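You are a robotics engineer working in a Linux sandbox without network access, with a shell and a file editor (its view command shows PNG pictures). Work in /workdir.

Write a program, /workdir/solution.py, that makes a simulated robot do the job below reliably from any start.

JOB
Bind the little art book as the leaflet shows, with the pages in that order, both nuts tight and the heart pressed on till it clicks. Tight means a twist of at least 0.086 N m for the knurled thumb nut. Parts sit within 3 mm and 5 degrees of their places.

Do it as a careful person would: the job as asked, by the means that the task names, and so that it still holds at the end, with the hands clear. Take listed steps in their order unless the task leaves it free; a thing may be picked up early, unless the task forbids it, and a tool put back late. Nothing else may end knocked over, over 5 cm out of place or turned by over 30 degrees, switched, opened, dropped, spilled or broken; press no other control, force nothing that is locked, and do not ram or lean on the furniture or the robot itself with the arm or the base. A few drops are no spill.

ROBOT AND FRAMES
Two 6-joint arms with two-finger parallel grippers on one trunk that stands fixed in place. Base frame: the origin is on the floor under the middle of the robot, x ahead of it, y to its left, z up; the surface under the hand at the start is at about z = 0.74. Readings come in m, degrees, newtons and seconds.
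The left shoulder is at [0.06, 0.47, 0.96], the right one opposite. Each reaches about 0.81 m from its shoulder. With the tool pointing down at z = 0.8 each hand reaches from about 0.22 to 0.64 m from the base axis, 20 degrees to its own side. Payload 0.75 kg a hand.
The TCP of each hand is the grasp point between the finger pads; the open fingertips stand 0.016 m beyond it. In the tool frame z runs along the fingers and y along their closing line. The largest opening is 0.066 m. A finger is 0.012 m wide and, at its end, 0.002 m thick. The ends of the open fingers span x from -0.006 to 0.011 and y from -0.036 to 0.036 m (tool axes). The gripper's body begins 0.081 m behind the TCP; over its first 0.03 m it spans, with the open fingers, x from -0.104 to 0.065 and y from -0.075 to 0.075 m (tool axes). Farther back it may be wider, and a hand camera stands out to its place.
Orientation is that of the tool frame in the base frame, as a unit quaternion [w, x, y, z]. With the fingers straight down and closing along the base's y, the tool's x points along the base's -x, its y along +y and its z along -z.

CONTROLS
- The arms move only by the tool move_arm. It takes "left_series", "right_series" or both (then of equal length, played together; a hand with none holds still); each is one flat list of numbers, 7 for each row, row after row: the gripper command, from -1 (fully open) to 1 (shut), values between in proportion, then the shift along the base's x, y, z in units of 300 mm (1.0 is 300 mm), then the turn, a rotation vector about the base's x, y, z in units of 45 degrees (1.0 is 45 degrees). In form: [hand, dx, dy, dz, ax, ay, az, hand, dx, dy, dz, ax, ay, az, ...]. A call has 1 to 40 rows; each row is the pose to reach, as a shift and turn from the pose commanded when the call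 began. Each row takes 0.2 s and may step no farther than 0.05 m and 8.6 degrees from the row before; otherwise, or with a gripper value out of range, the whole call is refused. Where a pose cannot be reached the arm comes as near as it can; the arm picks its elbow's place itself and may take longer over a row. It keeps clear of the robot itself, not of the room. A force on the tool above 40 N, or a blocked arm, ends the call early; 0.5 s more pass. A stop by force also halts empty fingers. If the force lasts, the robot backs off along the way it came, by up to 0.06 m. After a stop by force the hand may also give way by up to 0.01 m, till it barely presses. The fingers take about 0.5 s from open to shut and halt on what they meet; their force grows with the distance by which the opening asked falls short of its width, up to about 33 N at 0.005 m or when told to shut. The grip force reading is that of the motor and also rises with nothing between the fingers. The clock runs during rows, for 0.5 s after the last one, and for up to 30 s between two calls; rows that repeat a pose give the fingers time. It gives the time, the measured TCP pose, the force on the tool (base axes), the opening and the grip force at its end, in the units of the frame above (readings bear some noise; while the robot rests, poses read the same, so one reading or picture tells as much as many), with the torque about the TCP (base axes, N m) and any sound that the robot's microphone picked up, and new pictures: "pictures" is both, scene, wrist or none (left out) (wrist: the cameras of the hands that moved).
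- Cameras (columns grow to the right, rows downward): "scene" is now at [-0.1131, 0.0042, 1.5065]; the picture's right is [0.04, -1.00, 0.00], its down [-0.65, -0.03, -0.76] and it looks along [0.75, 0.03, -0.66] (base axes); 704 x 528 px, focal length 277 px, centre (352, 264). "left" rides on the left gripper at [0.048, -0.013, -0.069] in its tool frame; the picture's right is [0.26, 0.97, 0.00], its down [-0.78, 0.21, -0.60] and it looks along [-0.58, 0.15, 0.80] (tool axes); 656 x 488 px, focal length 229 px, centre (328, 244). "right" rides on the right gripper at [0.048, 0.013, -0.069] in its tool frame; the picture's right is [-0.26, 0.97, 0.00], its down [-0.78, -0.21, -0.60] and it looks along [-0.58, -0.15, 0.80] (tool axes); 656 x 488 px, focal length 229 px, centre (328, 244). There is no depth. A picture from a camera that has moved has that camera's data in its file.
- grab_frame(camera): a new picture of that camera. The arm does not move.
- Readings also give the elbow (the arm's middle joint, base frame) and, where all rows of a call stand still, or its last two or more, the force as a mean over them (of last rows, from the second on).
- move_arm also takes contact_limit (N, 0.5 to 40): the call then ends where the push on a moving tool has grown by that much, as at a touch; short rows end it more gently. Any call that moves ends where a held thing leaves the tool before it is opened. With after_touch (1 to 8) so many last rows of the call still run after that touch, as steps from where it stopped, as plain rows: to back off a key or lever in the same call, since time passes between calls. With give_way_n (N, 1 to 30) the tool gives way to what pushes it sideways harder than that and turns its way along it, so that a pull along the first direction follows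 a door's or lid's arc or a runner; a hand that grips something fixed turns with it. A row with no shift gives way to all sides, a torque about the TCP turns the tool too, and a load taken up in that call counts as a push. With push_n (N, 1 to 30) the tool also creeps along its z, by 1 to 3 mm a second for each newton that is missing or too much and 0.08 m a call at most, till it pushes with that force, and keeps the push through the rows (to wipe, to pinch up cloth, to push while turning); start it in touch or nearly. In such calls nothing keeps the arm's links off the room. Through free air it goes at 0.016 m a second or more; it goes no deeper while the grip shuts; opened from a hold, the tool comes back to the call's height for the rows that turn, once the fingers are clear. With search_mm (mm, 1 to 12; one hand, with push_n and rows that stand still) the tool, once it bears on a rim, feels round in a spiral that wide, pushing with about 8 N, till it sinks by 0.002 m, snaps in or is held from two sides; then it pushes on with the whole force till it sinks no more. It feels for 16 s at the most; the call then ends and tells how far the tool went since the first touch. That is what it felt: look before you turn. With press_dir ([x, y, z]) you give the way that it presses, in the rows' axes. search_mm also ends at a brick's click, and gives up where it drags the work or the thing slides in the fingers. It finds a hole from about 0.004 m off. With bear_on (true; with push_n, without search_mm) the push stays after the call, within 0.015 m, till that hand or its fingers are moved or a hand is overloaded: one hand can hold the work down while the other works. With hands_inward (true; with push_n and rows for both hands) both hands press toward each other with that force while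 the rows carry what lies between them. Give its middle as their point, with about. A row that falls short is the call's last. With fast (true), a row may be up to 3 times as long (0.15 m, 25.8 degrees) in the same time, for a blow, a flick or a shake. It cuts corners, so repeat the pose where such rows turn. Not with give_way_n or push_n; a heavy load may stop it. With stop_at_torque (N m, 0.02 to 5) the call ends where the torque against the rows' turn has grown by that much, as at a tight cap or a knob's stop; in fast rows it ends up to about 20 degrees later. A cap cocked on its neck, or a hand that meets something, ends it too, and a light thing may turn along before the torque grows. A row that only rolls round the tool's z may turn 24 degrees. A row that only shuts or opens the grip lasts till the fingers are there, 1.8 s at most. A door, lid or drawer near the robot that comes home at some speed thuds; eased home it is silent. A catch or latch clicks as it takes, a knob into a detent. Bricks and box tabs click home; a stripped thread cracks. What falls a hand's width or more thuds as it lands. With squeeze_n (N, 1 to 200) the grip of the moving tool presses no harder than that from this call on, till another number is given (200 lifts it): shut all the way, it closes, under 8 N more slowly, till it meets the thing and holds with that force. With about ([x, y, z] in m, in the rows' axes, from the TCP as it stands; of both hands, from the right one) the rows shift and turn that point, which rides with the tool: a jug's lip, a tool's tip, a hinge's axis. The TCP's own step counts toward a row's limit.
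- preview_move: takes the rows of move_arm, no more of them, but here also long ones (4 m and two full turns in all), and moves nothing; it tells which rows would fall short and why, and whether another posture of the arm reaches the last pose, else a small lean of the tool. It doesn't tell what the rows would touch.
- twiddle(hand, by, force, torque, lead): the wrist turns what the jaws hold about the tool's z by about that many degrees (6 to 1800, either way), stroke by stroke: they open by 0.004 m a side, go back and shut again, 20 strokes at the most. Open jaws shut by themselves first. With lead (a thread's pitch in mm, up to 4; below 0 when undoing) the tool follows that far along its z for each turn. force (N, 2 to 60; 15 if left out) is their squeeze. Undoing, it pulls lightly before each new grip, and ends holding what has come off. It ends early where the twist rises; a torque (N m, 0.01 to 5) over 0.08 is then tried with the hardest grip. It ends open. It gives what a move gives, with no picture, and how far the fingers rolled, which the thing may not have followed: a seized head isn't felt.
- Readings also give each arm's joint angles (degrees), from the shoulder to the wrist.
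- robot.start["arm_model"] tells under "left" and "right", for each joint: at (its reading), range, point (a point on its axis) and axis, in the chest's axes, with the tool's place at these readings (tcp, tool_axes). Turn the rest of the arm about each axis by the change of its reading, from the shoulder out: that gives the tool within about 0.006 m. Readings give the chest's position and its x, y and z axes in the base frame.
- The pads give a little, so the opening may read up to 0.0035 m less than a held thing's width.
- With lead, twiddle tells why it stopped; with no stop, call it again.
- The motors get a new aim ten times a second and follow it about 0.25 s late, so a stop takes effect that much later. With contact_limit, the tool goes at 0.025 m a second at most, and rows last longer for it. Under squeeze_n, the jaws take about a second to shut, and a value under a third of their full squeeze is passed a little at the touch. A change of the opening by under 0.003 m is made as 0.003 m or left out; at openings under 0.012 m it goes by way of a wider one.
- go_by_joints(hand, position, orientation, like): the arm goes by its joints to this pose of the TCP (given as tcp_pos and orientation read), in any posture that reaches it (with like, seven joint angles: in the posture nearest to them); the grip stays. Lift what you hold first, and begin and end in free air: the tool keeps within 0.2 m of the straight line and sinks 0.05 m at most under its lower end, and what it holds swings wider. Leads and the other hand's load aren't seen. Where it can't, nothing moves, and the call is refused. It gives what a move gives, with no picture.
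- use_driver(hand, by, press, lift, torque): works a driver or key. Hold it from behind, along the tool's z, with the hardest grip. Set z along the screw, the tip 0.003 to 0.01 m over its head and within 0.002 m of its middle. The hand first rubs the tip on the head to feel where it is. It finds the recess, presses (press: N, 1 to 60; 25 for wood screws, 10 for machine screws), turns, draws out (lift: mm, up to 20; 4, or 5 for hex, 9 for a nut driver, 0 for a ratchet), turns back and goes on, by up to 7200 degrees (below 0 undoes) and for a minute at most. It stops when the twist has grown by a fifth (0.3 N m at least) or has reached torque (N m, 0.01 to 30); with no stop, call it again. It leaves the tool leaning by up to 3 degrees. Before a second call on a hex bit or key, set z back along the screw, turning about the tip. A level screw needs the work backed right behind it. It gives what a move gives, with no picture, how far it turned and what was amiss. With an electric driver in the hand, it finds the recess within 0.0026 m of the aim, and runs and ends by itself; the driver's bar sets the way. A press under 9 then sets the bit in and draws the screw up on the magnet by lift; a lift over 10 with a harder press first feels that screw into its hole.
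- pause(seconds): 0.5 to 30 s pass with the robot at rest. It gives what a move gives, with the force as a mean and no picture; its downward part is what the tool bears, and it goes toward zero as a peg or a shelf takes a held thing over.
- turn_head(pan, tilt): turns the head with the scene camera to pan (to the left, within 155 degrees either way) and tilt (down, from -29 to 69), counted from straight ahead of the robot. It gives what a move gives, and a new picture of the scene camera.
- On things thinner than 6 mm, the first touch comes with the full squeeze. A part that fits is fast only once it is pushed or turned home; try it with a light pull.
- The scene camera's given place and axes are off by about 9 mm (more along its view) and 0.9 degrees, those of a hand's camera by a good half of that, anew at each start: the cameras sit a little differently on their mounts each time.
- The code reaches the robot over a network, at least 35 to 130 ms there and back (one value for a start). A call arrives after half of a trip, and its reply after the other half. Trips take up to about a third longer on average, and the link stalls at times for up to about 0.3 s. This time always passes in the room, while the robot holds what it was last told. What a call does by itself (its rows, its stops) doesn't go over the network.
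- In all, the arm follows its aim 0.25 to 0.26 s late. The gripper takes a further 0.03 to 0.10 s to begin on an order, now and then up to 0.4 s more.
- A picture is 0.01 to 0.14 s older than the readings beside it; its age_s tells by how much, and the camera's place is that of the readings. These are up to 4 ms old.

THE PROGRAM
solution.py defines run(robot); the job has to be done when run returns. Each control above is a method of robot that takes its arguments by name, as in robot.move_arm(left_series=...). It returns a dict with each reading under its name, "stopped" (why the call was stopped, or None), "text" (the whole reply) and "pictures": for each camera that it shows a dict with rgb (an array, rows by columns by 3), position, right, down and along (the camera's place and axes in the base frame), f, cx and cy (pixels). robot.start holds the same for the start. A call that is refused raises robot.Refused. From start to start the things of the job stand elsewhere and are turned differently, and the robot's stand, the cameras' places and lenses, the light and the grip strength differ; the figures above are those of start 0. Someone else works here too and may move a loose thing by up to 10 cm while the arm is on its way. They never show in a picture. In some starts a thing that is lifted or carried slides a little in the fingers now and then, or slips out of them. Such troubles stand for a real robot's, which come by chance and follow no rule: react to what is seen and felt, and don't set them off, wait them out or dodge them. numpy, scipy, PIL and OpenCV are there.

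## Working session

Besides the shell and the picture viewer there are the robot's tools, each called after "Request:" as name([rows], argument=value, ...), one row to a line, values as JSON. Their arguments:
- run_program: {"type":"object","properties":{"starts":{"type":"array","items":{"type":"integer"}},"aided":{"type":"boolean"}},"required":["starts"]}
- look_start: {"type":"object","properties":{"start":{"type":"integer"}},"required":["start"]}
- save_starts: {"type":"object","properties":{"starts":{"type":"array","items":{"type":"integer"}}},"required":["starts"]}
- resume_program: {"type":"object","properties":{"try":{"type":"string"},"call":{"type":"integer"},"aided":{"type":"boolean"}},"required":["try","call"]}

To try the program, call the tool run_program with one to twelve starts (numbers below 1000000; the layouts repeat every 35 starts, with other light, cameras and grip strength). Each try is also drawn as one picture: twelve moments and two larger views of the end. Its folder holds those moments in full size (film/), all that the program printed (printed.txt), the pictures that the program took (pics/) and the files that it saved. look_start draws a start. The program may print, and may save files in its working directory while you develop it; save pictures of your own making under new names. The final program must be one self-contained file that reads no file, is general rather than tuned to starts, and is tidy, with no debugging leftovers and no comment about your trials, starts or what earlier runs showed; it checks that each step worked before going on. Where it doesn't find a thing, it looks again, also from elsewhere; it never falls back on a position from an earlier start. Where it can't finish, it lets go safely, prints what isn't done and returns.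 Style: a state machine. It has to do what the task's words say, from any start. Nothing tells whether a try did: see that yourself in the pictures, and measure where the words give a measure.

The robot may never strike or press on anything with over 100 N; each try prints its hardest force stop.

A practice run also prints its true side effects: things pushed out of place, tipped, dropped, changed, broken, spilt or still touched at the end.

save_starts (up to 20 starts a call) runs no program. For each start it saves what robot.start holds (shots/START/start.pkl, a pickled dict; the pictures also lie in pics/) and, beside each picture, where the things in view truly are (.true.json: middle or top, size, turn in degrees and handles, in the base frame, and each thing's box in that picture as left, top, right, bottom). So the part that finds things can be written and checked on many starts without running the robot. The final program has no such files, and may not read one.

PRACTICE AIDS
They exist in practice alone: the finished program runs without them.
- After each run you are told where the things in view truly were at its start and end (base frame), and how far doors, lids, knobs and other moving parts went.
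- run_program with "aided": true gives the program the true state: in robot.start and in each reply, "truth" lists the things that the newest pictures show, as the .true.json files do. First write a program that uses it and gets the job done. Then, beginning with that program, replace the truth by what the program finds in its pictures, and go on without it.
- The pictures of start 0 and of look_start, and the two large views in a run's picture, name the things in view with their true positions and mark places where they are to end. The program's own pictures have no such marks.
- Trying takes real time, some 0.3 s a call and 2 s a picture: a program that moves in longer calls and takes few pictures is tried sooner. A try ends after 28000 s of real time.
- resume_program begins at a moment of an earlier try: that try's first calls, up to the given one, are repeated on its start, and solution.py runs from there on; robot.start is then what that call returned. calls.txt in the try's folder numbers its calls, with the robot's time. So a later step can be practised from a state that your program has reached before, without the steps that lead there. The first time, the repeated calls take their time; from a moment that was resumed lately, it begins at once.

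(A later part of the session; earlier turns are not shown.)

```bash
cd /workdir; cat src/e_work.py
```

```text
# ---------------------------------------------------------------------------------------------
# The table, and getting about there
# ---------------------------------------------------------------------------------------------

WORK_AREA = MAT.size - np.array([38, 26]) * MM
# Hand poses for the first pictures: yaw, lean and the camera's height over the table.
SURVEY_LOOKS = ((90, -25, 0.15), (60, -10, 0.2), (0, -15, 0.16), (-50, 15, 0.2), (-90, 20, 0.17), (0, 15, 0.19),
                (100, 0, 0.17))


class Workshop:
    """What the robot knows of the table, and how it moves and looks about there."""

    def __init__(self, robot):
        self.robot, self.head = robot, Head()
        self.arms = [Arm(robot, side) for side in ("left", "right")]
        self.pages = [Part(colour + " page", PAGE, SHADES.get(colour, (colour,))) for colour in PAGE_ORDER]
        self.spacers = [Part("spacer", SPACER, ("white",)) for _ in self.pages]
        self.front = Part("front cover", FRONT_COVER, ("dark",))
        self.back = Part("back cover", BACK_COVER, ("dark",))
        self.nuts = [Part("nut", NUT, ("brass", "umber", "yellow", "white")) for _ in POSTS]
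        self.heart = Part("heart", HEART, ("crimson", "pink"))
        self.parts = [*self.pages, *self.spacers, self.back, self.front, *self.nuts, self.heart]
        self.seats = {self.back: np.eye(4)}
        self.arm = self.carried = self.held = self.site = self.mat = None
        self.furniture = Relief()
        self.furniture.add([[0, -1, 0], [STAND_FRONT, -1, 0], [STAND_FRONT, 1, 0], [0, 1, 0]], 0, STAND_TOP)

    # The book: its parts have their seats in the back cover's frame

    @property
    def loose(self):
        return [part for part in self.parts if part not in self.seats]

    @property
    def top(self):
        """The uppermost board of the book."""
        return [part for part in self.seats if part.shape not in (NUT, HEART)][-1]

    @property
    def stack_top(self):
        """The frame between the posts on top of the boards that are bound so far."""
        return self.back.pose @ shift(z=self.seats[self.top][2, 3])

    @property
    def tips(self):
        """The frame between the tips of the posts."""
        return self.back.pose @ shift(z=POST_HEIGHT)

    def place_book(self, pose):
        """Note that the book stands under that frame between its posts."""
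        self.site = level(*pose[:2, 3], MAT_TOP + BACK_COVER.thickness, yaw_of(pose))
        for part, seat in self.seats.items():
            part.pose = self.site @ seat

    def bind(self, part, seat):
        """Note that a part has become one with the book; seat is its pose on top of the stack."""
        self.seats[part] = shift(z=self.seats[self.top][2, 3]) @ seat
        part.pose, part.lost, part.on_posts = self.back.pose @ self.seats[part], False, part.shape in BOARDS

    def settle(self, part, pose):
        """Note where a part has been seen. Its tilt and height show less well than its place; on bare mat they are known."""
        part.pose, part.lost = pose, False
        if part in self.seats and part is not self.back:
            self.place_book(levelled(pose) @ inverse(self.seats[part]))
        elif self.mat is not None and self.on_bare_mat(part):
            middle = shift(*part.shape.middle[:2], -part.shape.thickness / 2)
            flat = levelled(pose @ middle) @ inverse(middle)
            part.pose = shift(z=max(0.0, MAT_TOP - part.lowest(flat))) @ flat

    def well_on_mat(self, point):
        return (abs(apply(inverse(self.mat), point)[:2]) < WORK_AREA / 2 - 20 * MM).all()

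    def on_bare_mat(self, part):
        points = apply(part.pose, part.underside())
        inside = (abs(apply(inverse(self.mat), points.mean(0))[:2]) < MAT.size / 2 - 4 * MM).all()
        free = self.furniture.clearance(points * [1, 1, 0] + [0, 0, MAT_TOP]) > -1 * MM
        return inside and free and points[:, 2].mean() < MAT_TOP + 3 * MM

    def piled(self, part):
        """Whether a loose part lies on a board."""
        return part not in self.seats and any(part.lies_on(other) for other in self.known(part)
                                              if other.shape not in (NUT, HEART))

    def covered(self, part):
        """Whether a loose part lies on this one."""
        return part.pose is not None and any(other.lies_on(part) for other in self.known(part) if other not in self.seats)

    def astray(self, part):
        """Whether a part lies as after a fall, with little room for the fingertips under its edges."""
        return self.piled(part) or part.shape in BOARDS and part.pose[2, 2] < np.cos(5 * DEG)

    # Room

    def relief(self, without=()):
        relief = Relief(self.furniture)
        for part in self.parts:
            if part.pose is not None and part is not self.carried and part not in without:
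                for corners in part.corners(), *(ORNAMENTS if part.shape is PAGE else ()):
                    relief.add(apply(part.pose, corners), 1.5 * MM)
                for tip in apply(self.tips, POSTS) if part is self.back else ():
                    relief.add([tip], 7 * MM)
        return relief

    def in_the_way(self, part, pose, site):
        """Whether a part at that pose would be under the book or too near it for the fingers."""
        local = apply(inverse(site) @ pose, part.underside()) - BACK_COVER.middle
        return part is not self.back and bool((abs(local[:, :2]) < BACK_COVER.size / 2 + 16 * MM).all(1).any())

    def room(self, arm, tool, relief):
        """The gap under the hand and its load at a pose; negative also where the arm cannot go."""
        opening = max(arm.opening, FULL_OPENING * (1 - arm.grip) / 2)
        if arm.spare(tool) < -4 * MM or not keeps_off_stand(arm, tool, opening):
            return -1.0
        points = hand_points(opening)
        if self.carried:
            points = np.concatenate([points, apply(self.held, self.carried.underside())])
        return relief.clearance(apply(tool, points))

    def take(self, arm):
        """Make an arm the working one; the other gets out of its way."""
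        if self.arm not in (None, arm):
            self.park()
        self.arm = arm
        if not arm.aim_known:
            arm.take_aim()
        return arm

    def travel(self, goal, margin=18 * MM):
        """Go up, across and down to a pose, no higher than the way needs."""
        arm, relief, here = self.arm, self.relief(), self.arm.tool
        first, last = (min(margin, self.room(arm, pose, relief) - 3 * MM) for pose in (here, goal))
        if last < -10 * MM:
            raise Setback("there is no room for the hand")
        for rise, inward in sorted(itertools.product(np.arange(0, 0.3, 0.01), (0, 0.05, 0.1)), key=sum):
            height = min(here[2, 3], goal[2, 3]) + rise
            up, over = (arm.drawn_in(shift(-inward, 0, max(0, height - pose[2, 3])) @ pose) for pose in (here, goal))
            legs = (up, over, margin, 30), (here, up, first, 8), (over, goal, last, 8)
            if all(self.room(arm, pose, relief) > least
                   for start, end, least, count in legs for pose in arm.line(start, end, np.linspace(0, 1, count))):
                break
        else:
            raise Setback("there is no free way for the hand")
        route = [end for start, end in ((here, up), (up, over), (over, goal)) if abs(gap(start, end)).max() > 1e-4]
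        arm.glide(*route, speed=0.15 if self.carried else 0.22)

    def park(self):
        self.travel(shift(0.3, 0.5 * self.arm.sign, 1.03) @ pointing(0))
        self.arm = None

    def best_arm(self, point):
        """The arm that stands upright over a point with most reach to spare."""
        return max(self.arms, key=lambda arm: arm.spare(shift(*point) @ pointing(0)) + 0.03 * (arm is self.arm))

    # Pictures

    def snap(self):
        return View(self.arm.photograph(), self.arm)

    def vantage(self, target, yaw, lean, height, relief):
        """A pose that has the target in the clear part of the picture, drawn in till it is free and
        in reach. Returns how far it had to be drawn in, and the pose."""
        arm, tool = self.arm, pointing(yaw, lean)
        sight = tool[:3, :3] @ [-0.25, 0, 1]
        tool[:3, 3] = target + sight / sight[2] * height - tool[:3, :3] @ arm.mount[:3, 3]
        start = shift(max(0, 0.27 - tool[0, 3])) @ tool
        way = np.array([0.32, 0.3 * arm.sign, tool[2, 3] + 0.08]) - start[:3, 3]
        for share in np.linspace(0, 1, 30):
            pose = shift(*share * way) @ start
            if arm.spare(pose) > 3 * MM and self.room(arm, pose, relief) > 20 * MM:
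                return distance(pose, tool), pose
        return np.inf, None

    def look_at(self, target, yaw, lean, height, leeway=25 * MM):
        """A list with one picture of the target, or an empty one if there is no pose for it. Where
        the hand cannot stand as asked, within some leeway, it looks outward from its shoulder."""
        relief, bearing = self.relief(), np.arctan2(*(target - self.arm.shoulder)[1::-1])
        options = []
        for stance in (yaw, lean), (bearing, 0.0), (bearing, 15 * DEG), (bearing, 30 * DEG):
            options.append(self.vantage(target, *stance, height, relief))
            if options[-1][0] < leeway:
                break
        _, pose = min(options, key=lambda option: option[0])
        if pose is None:
            return []
        self.travel(pose)
        return [self.snap()]

    def close_views(self, target, tool):
        """Two pictures of a point, taken with the open hand turned about as in that pose."""
        yaw, lean = np.arctan2(-tool[0, 1], tool[1, 1]), np.clip(-np.arcsin(tool[2, 0]), -45 * DEG, 10 * DEG)
        self.arm.set_opening(FULL_OPENING)
        return [view for side, height in ((1, 0.15), (-1, 0.135))
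                for view in self.look_at(target + side * 25 * MM * tool[:3, 1], yaw, lean, height)]

    def look_round(self, centre, inner, outer, attempt):
        """Pictures of that part of the table that lies between two distances from a point; a second
        attempt takes them from nearer by and from other sides."""
        offsets = [offset for offset in [np.zeros(3), *lattice(range(-490, 500, 140), range(-770, 780, 140), [0])]
                   if inner <= np.linalg.norm(offset) < outer]
        targets = [np.r_[(centre + offset)[:2], MAT_TOP if offset.any() else min(centre[2], MAT_TOP + 60 * MM)]
                   for offset in offsets]
        targets = [target for target in targets if (abs(apply(inverse(self.mat), target)[:2]) < WORK_AREA / 2 + 0.1).all()]
        views = []
        for arm in sorted(self.arms, key=lambda arm: arm is not self.arm):
            own = [target for target in targets if (target[1] > 0) == (arm.sign > 0)]
            for target, yaw in zip(own, itertools.cycle((-40, 50, 100) if attempt else (70, 0, 35))):
                self.take(arm).set_opening(FULL_OPENING)
                views += self.look_at(target, arm.sign * yaw * DEG, -10 * DEG, 0.16 if attempt else 0.19, leeway=0.05)
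        return views

    # Finding things

    def known(self, part):
        """The other parts whose places are known and do not depend on this one's."""
        return [other for other in self.parts if not (other is part or other.lost or other is self.carried)
                and not (part in self.seats and other in self.seats)]

    def occupied(self, part, pose):
        """Whether at that pose the part would run through, or lie under, another one."""
        points = apply(pose, part.underside() * [1, 1, 0.3])
        for other in self.known(part):
            local = apply(inverse(other.pose), points) - other.shape.middle
            if np.mean((abs(local[:, :2]) < other.shape.size / 2).all(1) & (local[:, 2] < 1 * MM)) > 0.15:
                return True
        return False

    def afloat(self, part, pose):
        """Whether at that pose the part would rest on nothing."""
        return self.relief(without=[part]).clearance(apply(pose, part.underside())) > 6 * MM

    def search(self, parts, views, low, high, z=MAT_TOP + 10 * MM, piled=False):
        """Look for lost parts with their tops at about a height, in pictures of a patch of the table:
        on its free parts, or also piled on things of another colour."""
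        plan = Plan(views, low, high, z, 2 * MM)
        rows, columns = np.moveaxis(self.furniture.cells(plan.grid), -1, 0)
        for kind in dict.fromkeys((part.shape, part.colours) for part in parts):
            wanted = [part for part in parts if (part.shape, part.colours) == kind]
            taken = (self.furniture.heights[rows, columns] > 0.77) | (plan.grid[..., 0] < 0.19)
            for other in self.known(wanted[0]):
                if not piled or other.colours == wanted[0].colours:
                    taken |= plan.within(other.shape, other.pose, 1 * MM)
            for measure in (presence, likeness) if kind[1] in GREYS else (likeness,):
                for score, guess in plan.spot(wanted[0], len(wanted) + 6, taken, measure) if wanted else ():
                    pose = examine(views, wanted[0], guess) if wanted and score > 0.2 else None
                    if not (pose is None or self.occupied(wanted[0], pose) or piled and self.afloat(wanted[0], pose)):
                        self.settle(wanted.pop(0), pose)

    def review(self, first, views, centre, radius):
        """Check all that should lie near a point, and search there for what is lost; one part goes
        first. What has had another part fall on it cannot be seen well, and is taken to be where it was."""
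        parts = sorted([self.top, *self.loose], key=lambda part: part is not first)
        for part in parts:
            if not part.lost and np.linalg.norm((part.middle - centre)[:2]) < radius:
                pose = examine(views, part, part.pose)
                part.lost = pose is None
                if pose is not None:
                    self.settle(part, pose)
        patch = np.maximum(centre[:2] - radius - 0.08, (0.15, -0.6)), np.minimum(centre[:2] + radius + 0.08, (0.9, 0.8))
        stack = 0.0 if self.back.pose is None else self.seats[self.top][2, 3]
        for rise, piled in (0, False), (0, True), (stack, True), (stack + 10 * MM, True):
            lost = [part for part in parts if part.lost]
            if lost:
                self.search(lost, views, *patch, MAT_TOP + 8 * MM + rise, piled)
        for part in parts:
            if part.lost and (part is not first or part is self.top):
                part.lost = not self.covered(part)

    def survey(self):
        """Find the pages, calibrate both arms on them, and find everything else."""
        for arm in self.arms:
            self.take(arm)
        self.park()
        scene = View(self.robot.turn_head(pan=8, tilt=50)["pictures"]["scene"], self.head)
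        self.head.grey = mat_grey([scene])
        plan = Plan([scene], (0.2, -0.45), (0.8, 0.75), RAIL_TOP + PAGE.thickness, 3 * MM)
        for page in self.pages:
            self.settle(page, plan.spot(page, 1, ~plan.known, likeness)[0][1])
        low, high = np.min([page.middle for page in self.pages], 0), np.max([page.middle for page in self.pages], 0)
        views = self.first_pictures(low, high)
        calibrate([scene] + views, self.pages, (60, 60, 40, 30, 20, 12, 6))
        for page in self.pages:
            page.pose = right_way_round(views, page, page.pose)
        self.enter_leaflet(scene)
        patch = low[:2] - (0.12, 0.3), high[:2] + (0.17, 0.15)
        self.search(self.spacers, views, *patch)
        boards = [part for part in self.pages + self.spacers if not part.lost]
        for part in boards:
            part.pose = level(*part.pose[:2, 3], RAIL_TOP + part.shape.thickness, yaw_of(part.pose))
        calibrate([scene] + views, boards, (4, 3, 2, 2))
        self.enter_mat(boards, views)
        self.search([self.back], views + [scene], *patch, MAT_TOP + BACK_COVER.thickness)
        self.search([self.front, *self.nuts, self.heart], views + [scene], *patch)

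    def first_pictures(self, low, high):
        """Pictures of the pages and their surroundings from many sides, taken from a safe height."""
        bare, self.furniture = self.furniture, Relief(self.furniture)
        for x, z in (0, 0.81), (high[0] + 0.07, 1.05):
            self.furniture.add([[x, -1, 0], [1, -1, 0], [1, 1, 0], [x, 1, 0]], 0, z)
        views = []
        try:
            for arm in self.arms:
                nearest = sorted(self.pages, key=lambda page: np.linalg.norm(page.middle - arm.shoulder))
                targets = [page.middle for page in nearest[:4 if arm.sign > 0 else 3]]
                looks = list(zip(SURVEY_LOOKS + SURVEY_LOOKS[::-1], itertools.cycle(targets)))
                y = low[1] + (0.175 if arm.sign > 0 else -0.1)
                looks += [((yaw, -15, 0.17), np.array([x, y, low[2]]))
                          for yaw, x in ((90, low[0]), (30, low[0] + 0.05), (90, high[0] - 0.03), (20, high[0] - 0.03))]
                self.take(arm)
                own = [view for (yaw, lean, height), target in looks
                       for view in self.look_at(target, arm.sign * yaw * DEG, lean * DEG, height, leeway=0.3)]
                arm.grey = mat_grey(own)
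                views += own
        finally:
            self.furniture = bare
        return views

    def enter_leaflet(self, scene):
        """The leaflet is the white thing that leans back behind the mat."""
        far, middle = max(page.middle[0] for page in self.pages), np.mean([page.middle[1] for page in self.pages])
        plan = Plan([scene], (far + 0.06, middle - 0.6), (far + 0.4, middle + 0.4), TABLE_TOP + 2 * MM, 3 * MM)
        darkest, brightest = plan.colours.min(-1), plan.colours.max(-1)
        white = cv2.morphologyEx(((darkest > 1.35) & (brightest < 1.3 * darkest)).astype(np.uint8),
                                 cv2.MORPH_CLOSE, np.ones((5, 5)))
        count, labels, stats, _ = cv2.connectedComponentsWithStats(white)
        for label in range(1, count):
            if stats[label, cv2.CC_STAT_AREA] > 1000:
                for step in range(8):
                    self.furniture.add(plan.grid[labels == label] + [0.02 * step, 0, 0], 6 * MM, 0.78 + 0.036 * step)

    def enter_mat(self, boards, views):
        """The mat reaches a little farther than the boards on it, and these lie across pairs of rails."""
        yaw = np.angle(np.mean([np.exp(2j * (yaw_of(part.pose) + np.pi / 2)) for part in boards])) / 2 - np.pi / 2
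        corners = apply(turn("z", -yaw), np.concatenate([apply(part.pose, part.corners()) for part in boards]))
        guess = turn("z", yaw) @ shift(*(corners.min(0) + corners.max(0))[:2] / 2, MAT_TOP)
        mat = Part("mat", MAT, ("mat",))
        self.mat, _, _ = fit(views, mat, guess, np.array([10 * MM, 10 * MM, 1e-5, 1e-5, 1e-5, 0.01]), (20, 14, 8, 4, 2))
        self.furniture.add(apply(self.mat, mat.corners()), 1.5 * MM, MAT_TOP)
        xs = np.sort(apply(inverse(self.mat), [part.middle for part in boards])[:, 0])
        self.tracks = [group.mean() for group in np.split(xs, np.flatnonzero(np.diff(xs) > 50 * MM) + 1)]
        for x, side in itertools.product(self.tracks, (-1, 1)):
            ends = [[x + side * 24 * MM, end * WORK_AREA[1] / 2, RAIL_TOP - MAT_TOP] for end in (-1, 1)]
            self.furniture.add(apply(self.mat, ends), 4.5 * MM)
```

```bash
cd /workdir; cat src/c_vision.py
```

```text
# ---------------------------------------------------------------------------------------------
# Seeing
# ---------------------------------------------------------------------------------------------

# Two convex pieces of a finger in the tool's frame (mm), y counted outward from its pad.
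FINGER_PIECES = (
    [[-3, 0, 16.3], [9.8, 0, 16.3], [8.2, 6, 11.2], [-23, 6, -54.5], [5.5, 4, -34.5], [24, 28, -53.5], [-35, 24, -71]],
    [[-11, 5.5, 0], [27, 20, -48], [28.5, 26, -47.5], [29, 8, -50.5], [26.5, 26, -54], [-9, 6, -66], [18, 27, -68.5],
     [-12, 5, -80], [-38, 40, -98.5]])


def likeness(colours, names):
    """For colours relative to the mat: the odds that they show one of these entries of the palette."""

    def traits(rgb):
        red, green, blue = np.moveaxis(np.log(np.asarray(rgb, np.float32) + 0.15), -1, 0)
        return red - green, blue - green, (red + green + blue) / 3

    seen, odds = traits(colours), {}
    for entry, (*rgb, spread) in PALETTE.items():
        misses = [(a - b) / s for a, b, s in zip(seen, traits(rgb), (0.12, 0.12, spread))]
        odds[entry] = (1 + sum(miss**2 for miss in misses) / 6) ** -4
    return sum(odds[entry] for entry in odds if entry.split()[-1] in names) / (sum(odds.values()) + 0.002)


def presence(colours, names):
    """A measure that rises by about 1 at the edge of a part with these colours. White and dark
    parts differ from the mat in brightness alone; theirs works in light and shade alike. A shiny
    part has no colour of its own: it differs from what lies at the outer end of each row."""
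    if not names:
        shades = np.log(np.maximum(colours, 0) + 0.15)
        return np.tanh(np.linalg.norm(shades - shades[:, -8:].mean(1, keepdims=True), axis=-1) / 0.8)
    if names not in GREYS:
        return likeness(colours, names)
    if names == ("white",):
        return np.log(np.clip(colours.min(-1), 0.55, 2.5)) / 0.9
    greyness = np.clip(1.6 - 5 * np.ptp(colours, axis=-1) / (colours.max(-1) + 0.15), 0, 1)
    return greyness * np.log(1.15 / np.clip(colours.max(-1), 0.3, 1.15)) / 0.45 - 0.3


# How far off a guess at a pose may be, along and about the part's axes.
AT_REST = np.array([15 * MM, 15 * MM, 0.3 * MM, 0.002, 0.002, 0.2])
ANYHOW = np.array([10 * MM, 10 * MM, 4 * MM, 0.06, 0.06, 0.2])


class Head:
    """The scene camera; its flaws are a shift and a turn."""

    spread = np.r_[[30 * MM] * 3, [3 * DEG] * 3]

    def __init__(self):
        self.flaws = np.zeros(6)

    @staticmethod
    def camera_at(given, flaws):
        return moved(given, flaws)


class View:
    """A picture, with the head or arm that took it."""

    def __init__(self, picture, bearer):
        self.bearer, self.rgb = bearer, np.ascontiguousarray(picture["rgb"], np.uint8)
        self.focal, self.centre = picture["f"], np.array([picture["cx"], picture["cy"]]) - 0.5
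        self.stance = camera_given(picture)
        if isinstance(bearer, Arm):
            self.stance, self.opening = bearer.ideal_joints(self.stance @ inverse(bearer.mount)), bearer.opening
        self.mask_fingers()

    def mask_fingers(self):
        self.clear = np.ones(self.rgb.shape[:2], np.uint8)
        if isinstance(self.bearer, Arm):
            mount = inverse(self.bearer.camera_in_tool())
            for piece, side in itertools.product(FINGER_PIECES, (1, -1)):
                self.hide(apply(mount, (np.array(piece) * MM + [0, self.opening / 2, 0]) * [1, side, 1]), 5)

    @property
    def camera(self):
        return self.bearer.camera_at(self.stance, self.bearer.flaws)

    def pixels(self, points):
        """Project points that are given in the camera's frame."""
        return self.focal * points[..., :2] / np.maximum(points[..., 2:], 4 * MM) + self.centre

    def hide(self, corners, margin):
        """Mask a convex body, given by its corners in the camera's frame."""
        hull = cv2.convexHull(np.round(self.pixels(corners)).astype(np.int32))
        cv2.fillConvexPoly(self.clear, hull, 0)
        cv2.polylines(self.clear, [hull], True, 0, 2 * margin)

    def shows(self, points):
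        """The share of some points in the room that are in clear sight."""
        seen = apply(inverse(self.camera), points)
        grid = np.clip(self.pixels(seen), -99, 9999).astype(np.float32)[None]
        return np.mean(cv2.remap(self.clear, grid, None, cv2.INTER_NEAREST)[0] * (seen[:, 2] > 20 * MM))

    def sample(self, pixels):
        """Colours relative to the mat at a grid of pixels, and whether these are in clear sight."""
        grid = np.clip(pixels, -99, 9999).astype(np.float32)
        colours = cv2.remap(self.rgb, grid, None, cv2.INTER_CUBIC, borderMode=cv2.BORDER_REPLICATE)
        return colours / self.bearer.grey, cv2.remap(self.clear, grid, None, cv2.INTER_NEAREST) > 0


def mat_grey(views):
    """The colour of the mat in the pictures of one camera: the commonest grey on the table."""
    grid = np.stack(np.meshgrid(np.arange(0.3, 0.66, 0.004), np.arange(-0.3, 0.55, 0.004), MAT_TOP), -1)[:, :, 0]
    greys = []
    for view in views:
        view.bearer.grey = np.ones(3, np.float32)
        colours, clear = view.sample(view.pixels(apply(inverse(view.camera), grid)))
        top = colours.max(-1)
        greys.append(colours[clear & (top - colours.min(-1) < 0.22 * top) & (top > 65) & (top < 165)])
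    return np.median(np.concatenate(greys), axis=0)


@dataclass
class Edges:
    """Points of a part, and for each a line in a picture on which it has been seen."""
    view: View
    points: np.ndarray
    pixels: np.ndarray
    normals: np.ndarray
    weights: np.ndarray
    expected: int

    def misses(self, seen):
        """The weighted misses in pixels, for the part at that pose in the camera's frame."""
        return ((self.view.pixels(apply(seen, self.points)) - self.pixels) * self.normals).sum(1) * self.weights


def find_edges(view, part, pose, reach):
    """Search for a part's outline within reach pixels of where that pose puts it."""
    seen = inverse(view.camera) @ pose
    outline, tangents, depth = part.shape.contour(inverse(seen)[:3, 3])
    points = apply(seen, outline)
    pixels = view.pixels(points)
    along = view.pixels(apply(seen, outline + 0.1 * MM * tangents)) - pixels
    normals = np.c_[-along[:, 1], along[:, 0]] / (np.linalg.norm(along, axis=1, keepdims=True) + 1e-9)
    blur = max(1.2, reach / 5)
    step = blur / 3
    offsets = step * np.arange(-int(reach / step) - 7, int(reach / step) + 8)
    colours, clear = view.sample(pixels[:, None] + offsets[:, None] * normals[:, None])
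    leaving = -7.5 * gaussian_filter1d(presence(colours, part.colours), 3, axis=1, order=1)
    contrast = np.linalg.norm(gaussian_filter1d(colours, 1.2, axis=1, order=1), axis=2)
    clear = cv2.erode(clear.astype(np.uint8), np.ones((1, 9), np.uint8))
    score = np.maximum(leaving, 0) * contrast * clear
    rows, best = np.arange(len(points)), 7 + (score * np.exp(-(offsets / reach) ** 2 / 2))[:, 7:-7].argmax(1)
    before, peak, after = (score[rows, best + k] for k in (-1, 0, 1))
    found = (leaving[rows, best] > 0.35) & (np.minimum(before, after) > 0) & (peak > np.maximum(before, after))
    offset = offsets[best] + step * (after - before) / np.maximum(2 * (2 * peak - before - after), 1e-9)
    # Where a side face shows beside the top face, the edge is less sure.
    flank = ((view.pixels(points - depth * seen[:3, 2]) - pixels) * normals).sum(1)
    weights = 1 / np.hypot(blur / 4, 0.6 * np.maximum(flank, 0))
    in_sight = (clear[:, len(offsets) // 2] > 0) & (points[:, 2] > 20 * MM)
    found &= points[:, 2] > 20 * MM
    return Edges(view, outline[found], (pixels + offset[:, None] * normals)[found], normals[found],
                 weights[found], in_sight.sum())


def adjust(misses, start, spread, rounds):
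    """Robust least squares; spread tells how far the values may be from zero."""
    values = np.array(start, float)
    for _ in range(rounds):
        miss = misses(values)
        slopes = np.array([misses(values + 1e-5 * unit) - miss for unit in np.eye(len(values))]).T / 1e-5
        step = np.zeros(len(values))
        for scale in (4.0, 2.0, 2.0):
            trust = 1 / (1 + ((miss + slopes @ step) / scale) ** 2)
            covariance = np.linalg.inv((slopes.T * trust) @ slopes + np.diag(np.asarray(spread) ** -2.0))
            step = -covariance @ (slopes.T @ (trust * miss) + values / np.square(spread))
        values += step
    return values


def slid(pose, step):
    """A pose after a shift (step[:2]) and a turn (step[2]) in its own plane."""
    return pose @ level(step[0], step[1], 0, step[2])


def calibrate(views, parts, reaches):
    """Fit the flaws of the arms and cameras, and the poses of parts at rest, to all the pictures."""
    bearers = list(dict.fromkeys(view.bearer for view in views))
    cuts = np.cumsum([len(bearer.flaws) for bearer in bearers])
    spread = np.concatenate([bearer.spread for bearer in bearers] + [[20 * MM, 20 * MM, 0.2]] * len(parts))
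    for reach in reaches:
        found = {view: [(k, edges) for k, part in enumerate(parts)
                        for edges in [find_edges(view, part, part.pose, reach)] if len(edges.points) > 8]
                 for view in views}
        cameras = {}

        def unpack(values):
            *flaws, steps = np.split(values, cuts)
            return dict(zip(bearers, flaws)), [slid(p.pose, step) for p, step in zip(parts, steps.reshape(-1, 3))]

        def misses(values):
            flaws, poses = unpack(values)
            result = []
            for view, sightings in found.items():
                key = view, flaws[view.bearer].tobytes()
                if key not in cameras:
                    cameras[key] = inverse(view.bearer.camera_at(view.stance, flaws[view.bearer]))
                result += [edges.misses(cameras[key] @ poses[k]) for k, edges in sightings]
            return np.concatenate(result)

        start = np.concatenate([bearer.flaws for bearer in bearers] + [np.zeros(3 * len(parts))])
        values = adjust(misses, start, spread, rounds=1)
        flaws, poses = unpack(values)
        for bearer in bearers:
            bearer.flaws = flaws[bearer]
        for part, pose in zip(parts, poses):
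            part.pose = pose
        for view in views:
            view.mask_fingers()


class Plan:
    """A level patch of the table seen from straight above, pieced together from several views."""

    def __init__(self, views, low, high, z, cell):
        self.low, self.z, self.cell = np.array(low[:2]), z, cell
        xs, ys = (np.arange(a, b, cell) for a, b in zip(low[:2], high[:2]))
        self.grid = np.stack(np.meshgrid(xs, ys, z), -1)[:, :, 0]
        total, weight = np.zeros(self.grid.shape, np.float32), np.zeros(self.grid.shape[:2], np.float32)
        for view in views:
            camera = view.camera
            points = apply(inverse(camera), self.grid)
            colours, clear = view.sample(view.pixels(points))
            distances = np.linalg.norm(points, axis=2)
            share = clear * (points[..., 2] > 20 * MM) * ((camera[2, 3] - z) / distances**2 / 5) ** 4
            total, weight = total + colours * share[..., None], weight + share
        self.known = weight > 1e-5
        self.colours = (total / np.maximum(weight, 1e-9)[..., None]).astype(np.float32)

    def stamp(self, shape, yaw, radius):
        """The top face of a shape, turned by yaw about its middle, as a picture."""
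        picture = np.zeros((2 * radius + 1, 2 * radius + 1), np.uint8)
        outlines = [((outline - shape.middle[:2]) @ turn("z", yaw)[:2, :2].T / self.cell + radius) * 16
                    for outline in shape.outlines]
        return cv2.fillPoly(picture, [np.round(outline).astype(np.int32) for outline in outlines], 1, shift=4)

    def within(self, shape, pose, margin):
        """The cells that lie in the box round a shape."""
        local = apply(inverse(pose), self.grid) - shape.middle
        return (abs(local[..., :2]) < shape.size / 2 + margin).all(-1)

    def spot(self, part, count, taken, measure):
        """The best places for a part, outside the cells that are taken: where a measure of its
        colour is high inside its outline and low round it."""
        shape, known = part.shape, (self.known & ~taken).astype(np.float32)
        like = measure(self.colours, part.colours).astype(np.float32) * known
        band = max(2, round(5 * MM / self.cell))
        radius = int(np.linalg.norm(shape.size) / 2 / self.cell) + band + 1
        disc = cv2.getStructuringElement(cv2.MORPH_ELLIPSE, (2 * band + 1,) * 2)
        best, best_yaw = np.full(like.shape, -1.0), np.zeros(like.shape)
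        for yaw in np.arange(0, 2 * np.pi / shape.symmetry, max(6 * DEG, 3 / radius)):
            face = self.stamp(shape, yaw, radius)
            means, sight = [], 1.0
            for zone, enough in (face - cv2.erode(face, disc, iterations=2), 0.75), (cv2.dilate(face, disc) - face, 0.5):
                kernel = (zone / zone.sum()).astype(np.float32)
                alike, seen = (cv2.filter2D(a, -1, kernel, borderType=cv2.BORDER_CONSTANT) for a in (like, known))
                means.append(alike / np.maximum(seen, 0.05))
                sight = sight * np.minimum(seen / enough, 1) ** 2
            score = (means[0] - means[1]) * sight
            best, best_yaw = np.maximum(best, score), np.where(score > best, yaw, best_yaw)
        places = []
        for _ in range(count):
            cell = np.unravel_index(best.argmax(), best.shape)
            pose = level(*self.grid[cell], best_yaw[cell]) @ shift(*-shape.middle)
            places.append((best[cell], pose))
            best[self.within(shape, pose, 0.4 * shape.size)] = -1
        return places


def fit(views, part, guess, spread, reaches=(8, 4, 2), axes=np.eye(4)):
    """Refine a part's pose; spread tells how far off the guess may be, along and about some axes on
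    the part. Also gives the number of edge points that agree, and their share of those in sight."""
    cameras, step, back = [inverse(view.camera) for view in views], np.zeros(6), inverse(axes)

    def placed(trial):
        return guess @ axes @ nudge(trial) @ back

    for reach in reaches:
        found = [find_edges(view, part, placed(step), reach) for view in views]

        def misses(trial):
            pose = placed(trial)
            return np.concatenate([edges.misses(camera @ pose) for edges, camera in zip(found, cameras)])

        step = adjust(misses, step, spread, rounds=2)
    agreeing = np.sum(abs(misses(step)) < 2.5)
    return placed(step), agreeing, agreeing / max(1, sum(edges.expected for edges in found))


def colours_at(views, pose, points):
    """The colours at some points of a part, from all the pictures that show them."""
    samples = [view.sample(view.pixels(apply(inverse(view.camera) @ pose, points))[None]) for view in views]
    return np.concatenate([colours[clear] for colours, clear in samples])


def holes_seen(views, pose):
    """How much the fainter of a board's holes stands out from the face round it."""
    contrasts = []
    for x in -36, 36:
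        hole, face = (np.log(colours_at(views, pose, ring(x, radius)) + 0.15) for radius in (1.3, 5.5))
        if len(hole) and len(face):
            contrasts.append(np.linalg.norm(hole - np.median(face, axis=0), axis=1).mean())
    return min(contrasts, default=0.0)


def grain(views, pose, ys):
    """How much the colour changes from spot to spot on some lines along a page."""
    lines, changes = lattice(np.arange(-48, 49, 1.5), ys, [0]).reshape(-1, len(ys), 3), []
    for view in views:
        colours, clear = view.sample(view.pixels(apply(inverse(view.camera) @ pose, lines)))
        shades = np.log(np.maximum(colours, 0) + 0.15)
        changes += list(np.linalg.norm(shades[2:] - shades[:-2], axis=-1)[clear[2:] & clear[:-2]])
    return np.mean(changes)


def shows_blank_side(views, pose):
    """Whether a page is as plain where its writing should be as it is along its spine."""
    log("   grain", grain(views, pose, np.arange(-43, -20, 1.5)) * 100, grain(views, pose, np.arange(-14, -5, 1.5)) * 100)  #DEV
    return grain(views, pose, np.arange(-43, -20, 1.5)) < grain(views, pose, np.arange(-14, -5, 1.5)) + 0.05


def marks_seen(views, part, pose):
    """How well each of a part's marks shows at that pose, as a multiple of what is needed.
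    The first is the one that tells which way round it lies."""
    marks = []
    if part.shape in (PAGE, SPACER):
        as_before = 0.0 if part.pose is None else np.cos(yaw_of(pose) - yaw_of(part.pose))
        marks.append(1.5 + as_before if part.on_posts else holes_seen(views, pose) / 0.25 + 0.7 * as_before * (part.shape is PAGE))
    for points, names, needed in MARKS[part.shape]:
        colours = colours_at(views, pose, points)
        marks.append(likeness(colours, names or part.colours).mean() / needed if len(colours) else 0.0)
    return marks


def right_way_round(views, part, pose):
    """A board's outline fits in two ways; its marks tell which is the true one."""
    turned = pose @ shift(*part.shape.middle) @ turn("z", np.pi) @ shift(*-part.shape.middle)
    two_ways = part.shape in (PAGE, FRONT_COVER, BACK_COVER) or part.on_posts
    return turned if two_ways and marks_seen(views, part, turned)[0] > marks_seen(views, part, pose)[0] else pose


def tilted(views, part, guess):
    """A better guess than a level one, for a board that may lean on something."""
    middle, spread = shift(*part.shape.middle), np.array([15 * MM] * 3 + [0.4, 0.2, 0.2])
    fits = [fit(views, part, shift(z=part.shape.size[1] / 3 * abs(np.sin(tilt))) @ guess @ middle @ turn("x", tilt)
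                @ inverse(middle), spread, (36, 24, 14, 8, 4), axes=middle) for tilt in np.arange(-60, 61, 30) * DEG]
    return max(fits, key=lambda found: found[1])[0]


def examine(views, part, guess):
    """The pose of a part that lies near a guess, or None if the pictures do not show it there.
    A board that has gone missing may have fallen, and need not lie level."""
    middle = apply(guess, part.shape.middle)
    views = sorted((view for view in views if view.shows(middle[None])),
                   key=lambda view: np.linalg.norm(view.camera[:3, 3] - middle))[:6]
    if not views:
        return None
    free = np.array([1, 1, 1, 1, 1, 1e-3 if part.shape is NUT else 1])
    fallen, fits = part.shape in BOARDS and part.lost and part.pose is not None, []
    for start in (guess, tilted(views, part, guess)) if fallen else (guess,):
        pose = right_way_round(views, part, fit(views, part, start, AT_REST * free, (14, 8, 5))[0])
        fits.append(fit(views, part, pose, ANYHOW * free, (6, 4, 2, 2)))
    pose, count, share = max(fits, key=lambda found: found[1])
    log("   examine", part.name, len(views), count, share, np.array(marks_seen(views, part, pose)), pose[:3, 3] * 1000, Rotation.from_matrix(pose[:3, :3]).as_euler("xyz") / DEG)  #DEV
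    sure = count >= 12 and share > 0.4 and min(marks_seen(views, part, pose)) > 1
    return pose if sure and pose[2, 3] > TABLE_TOP else None
```

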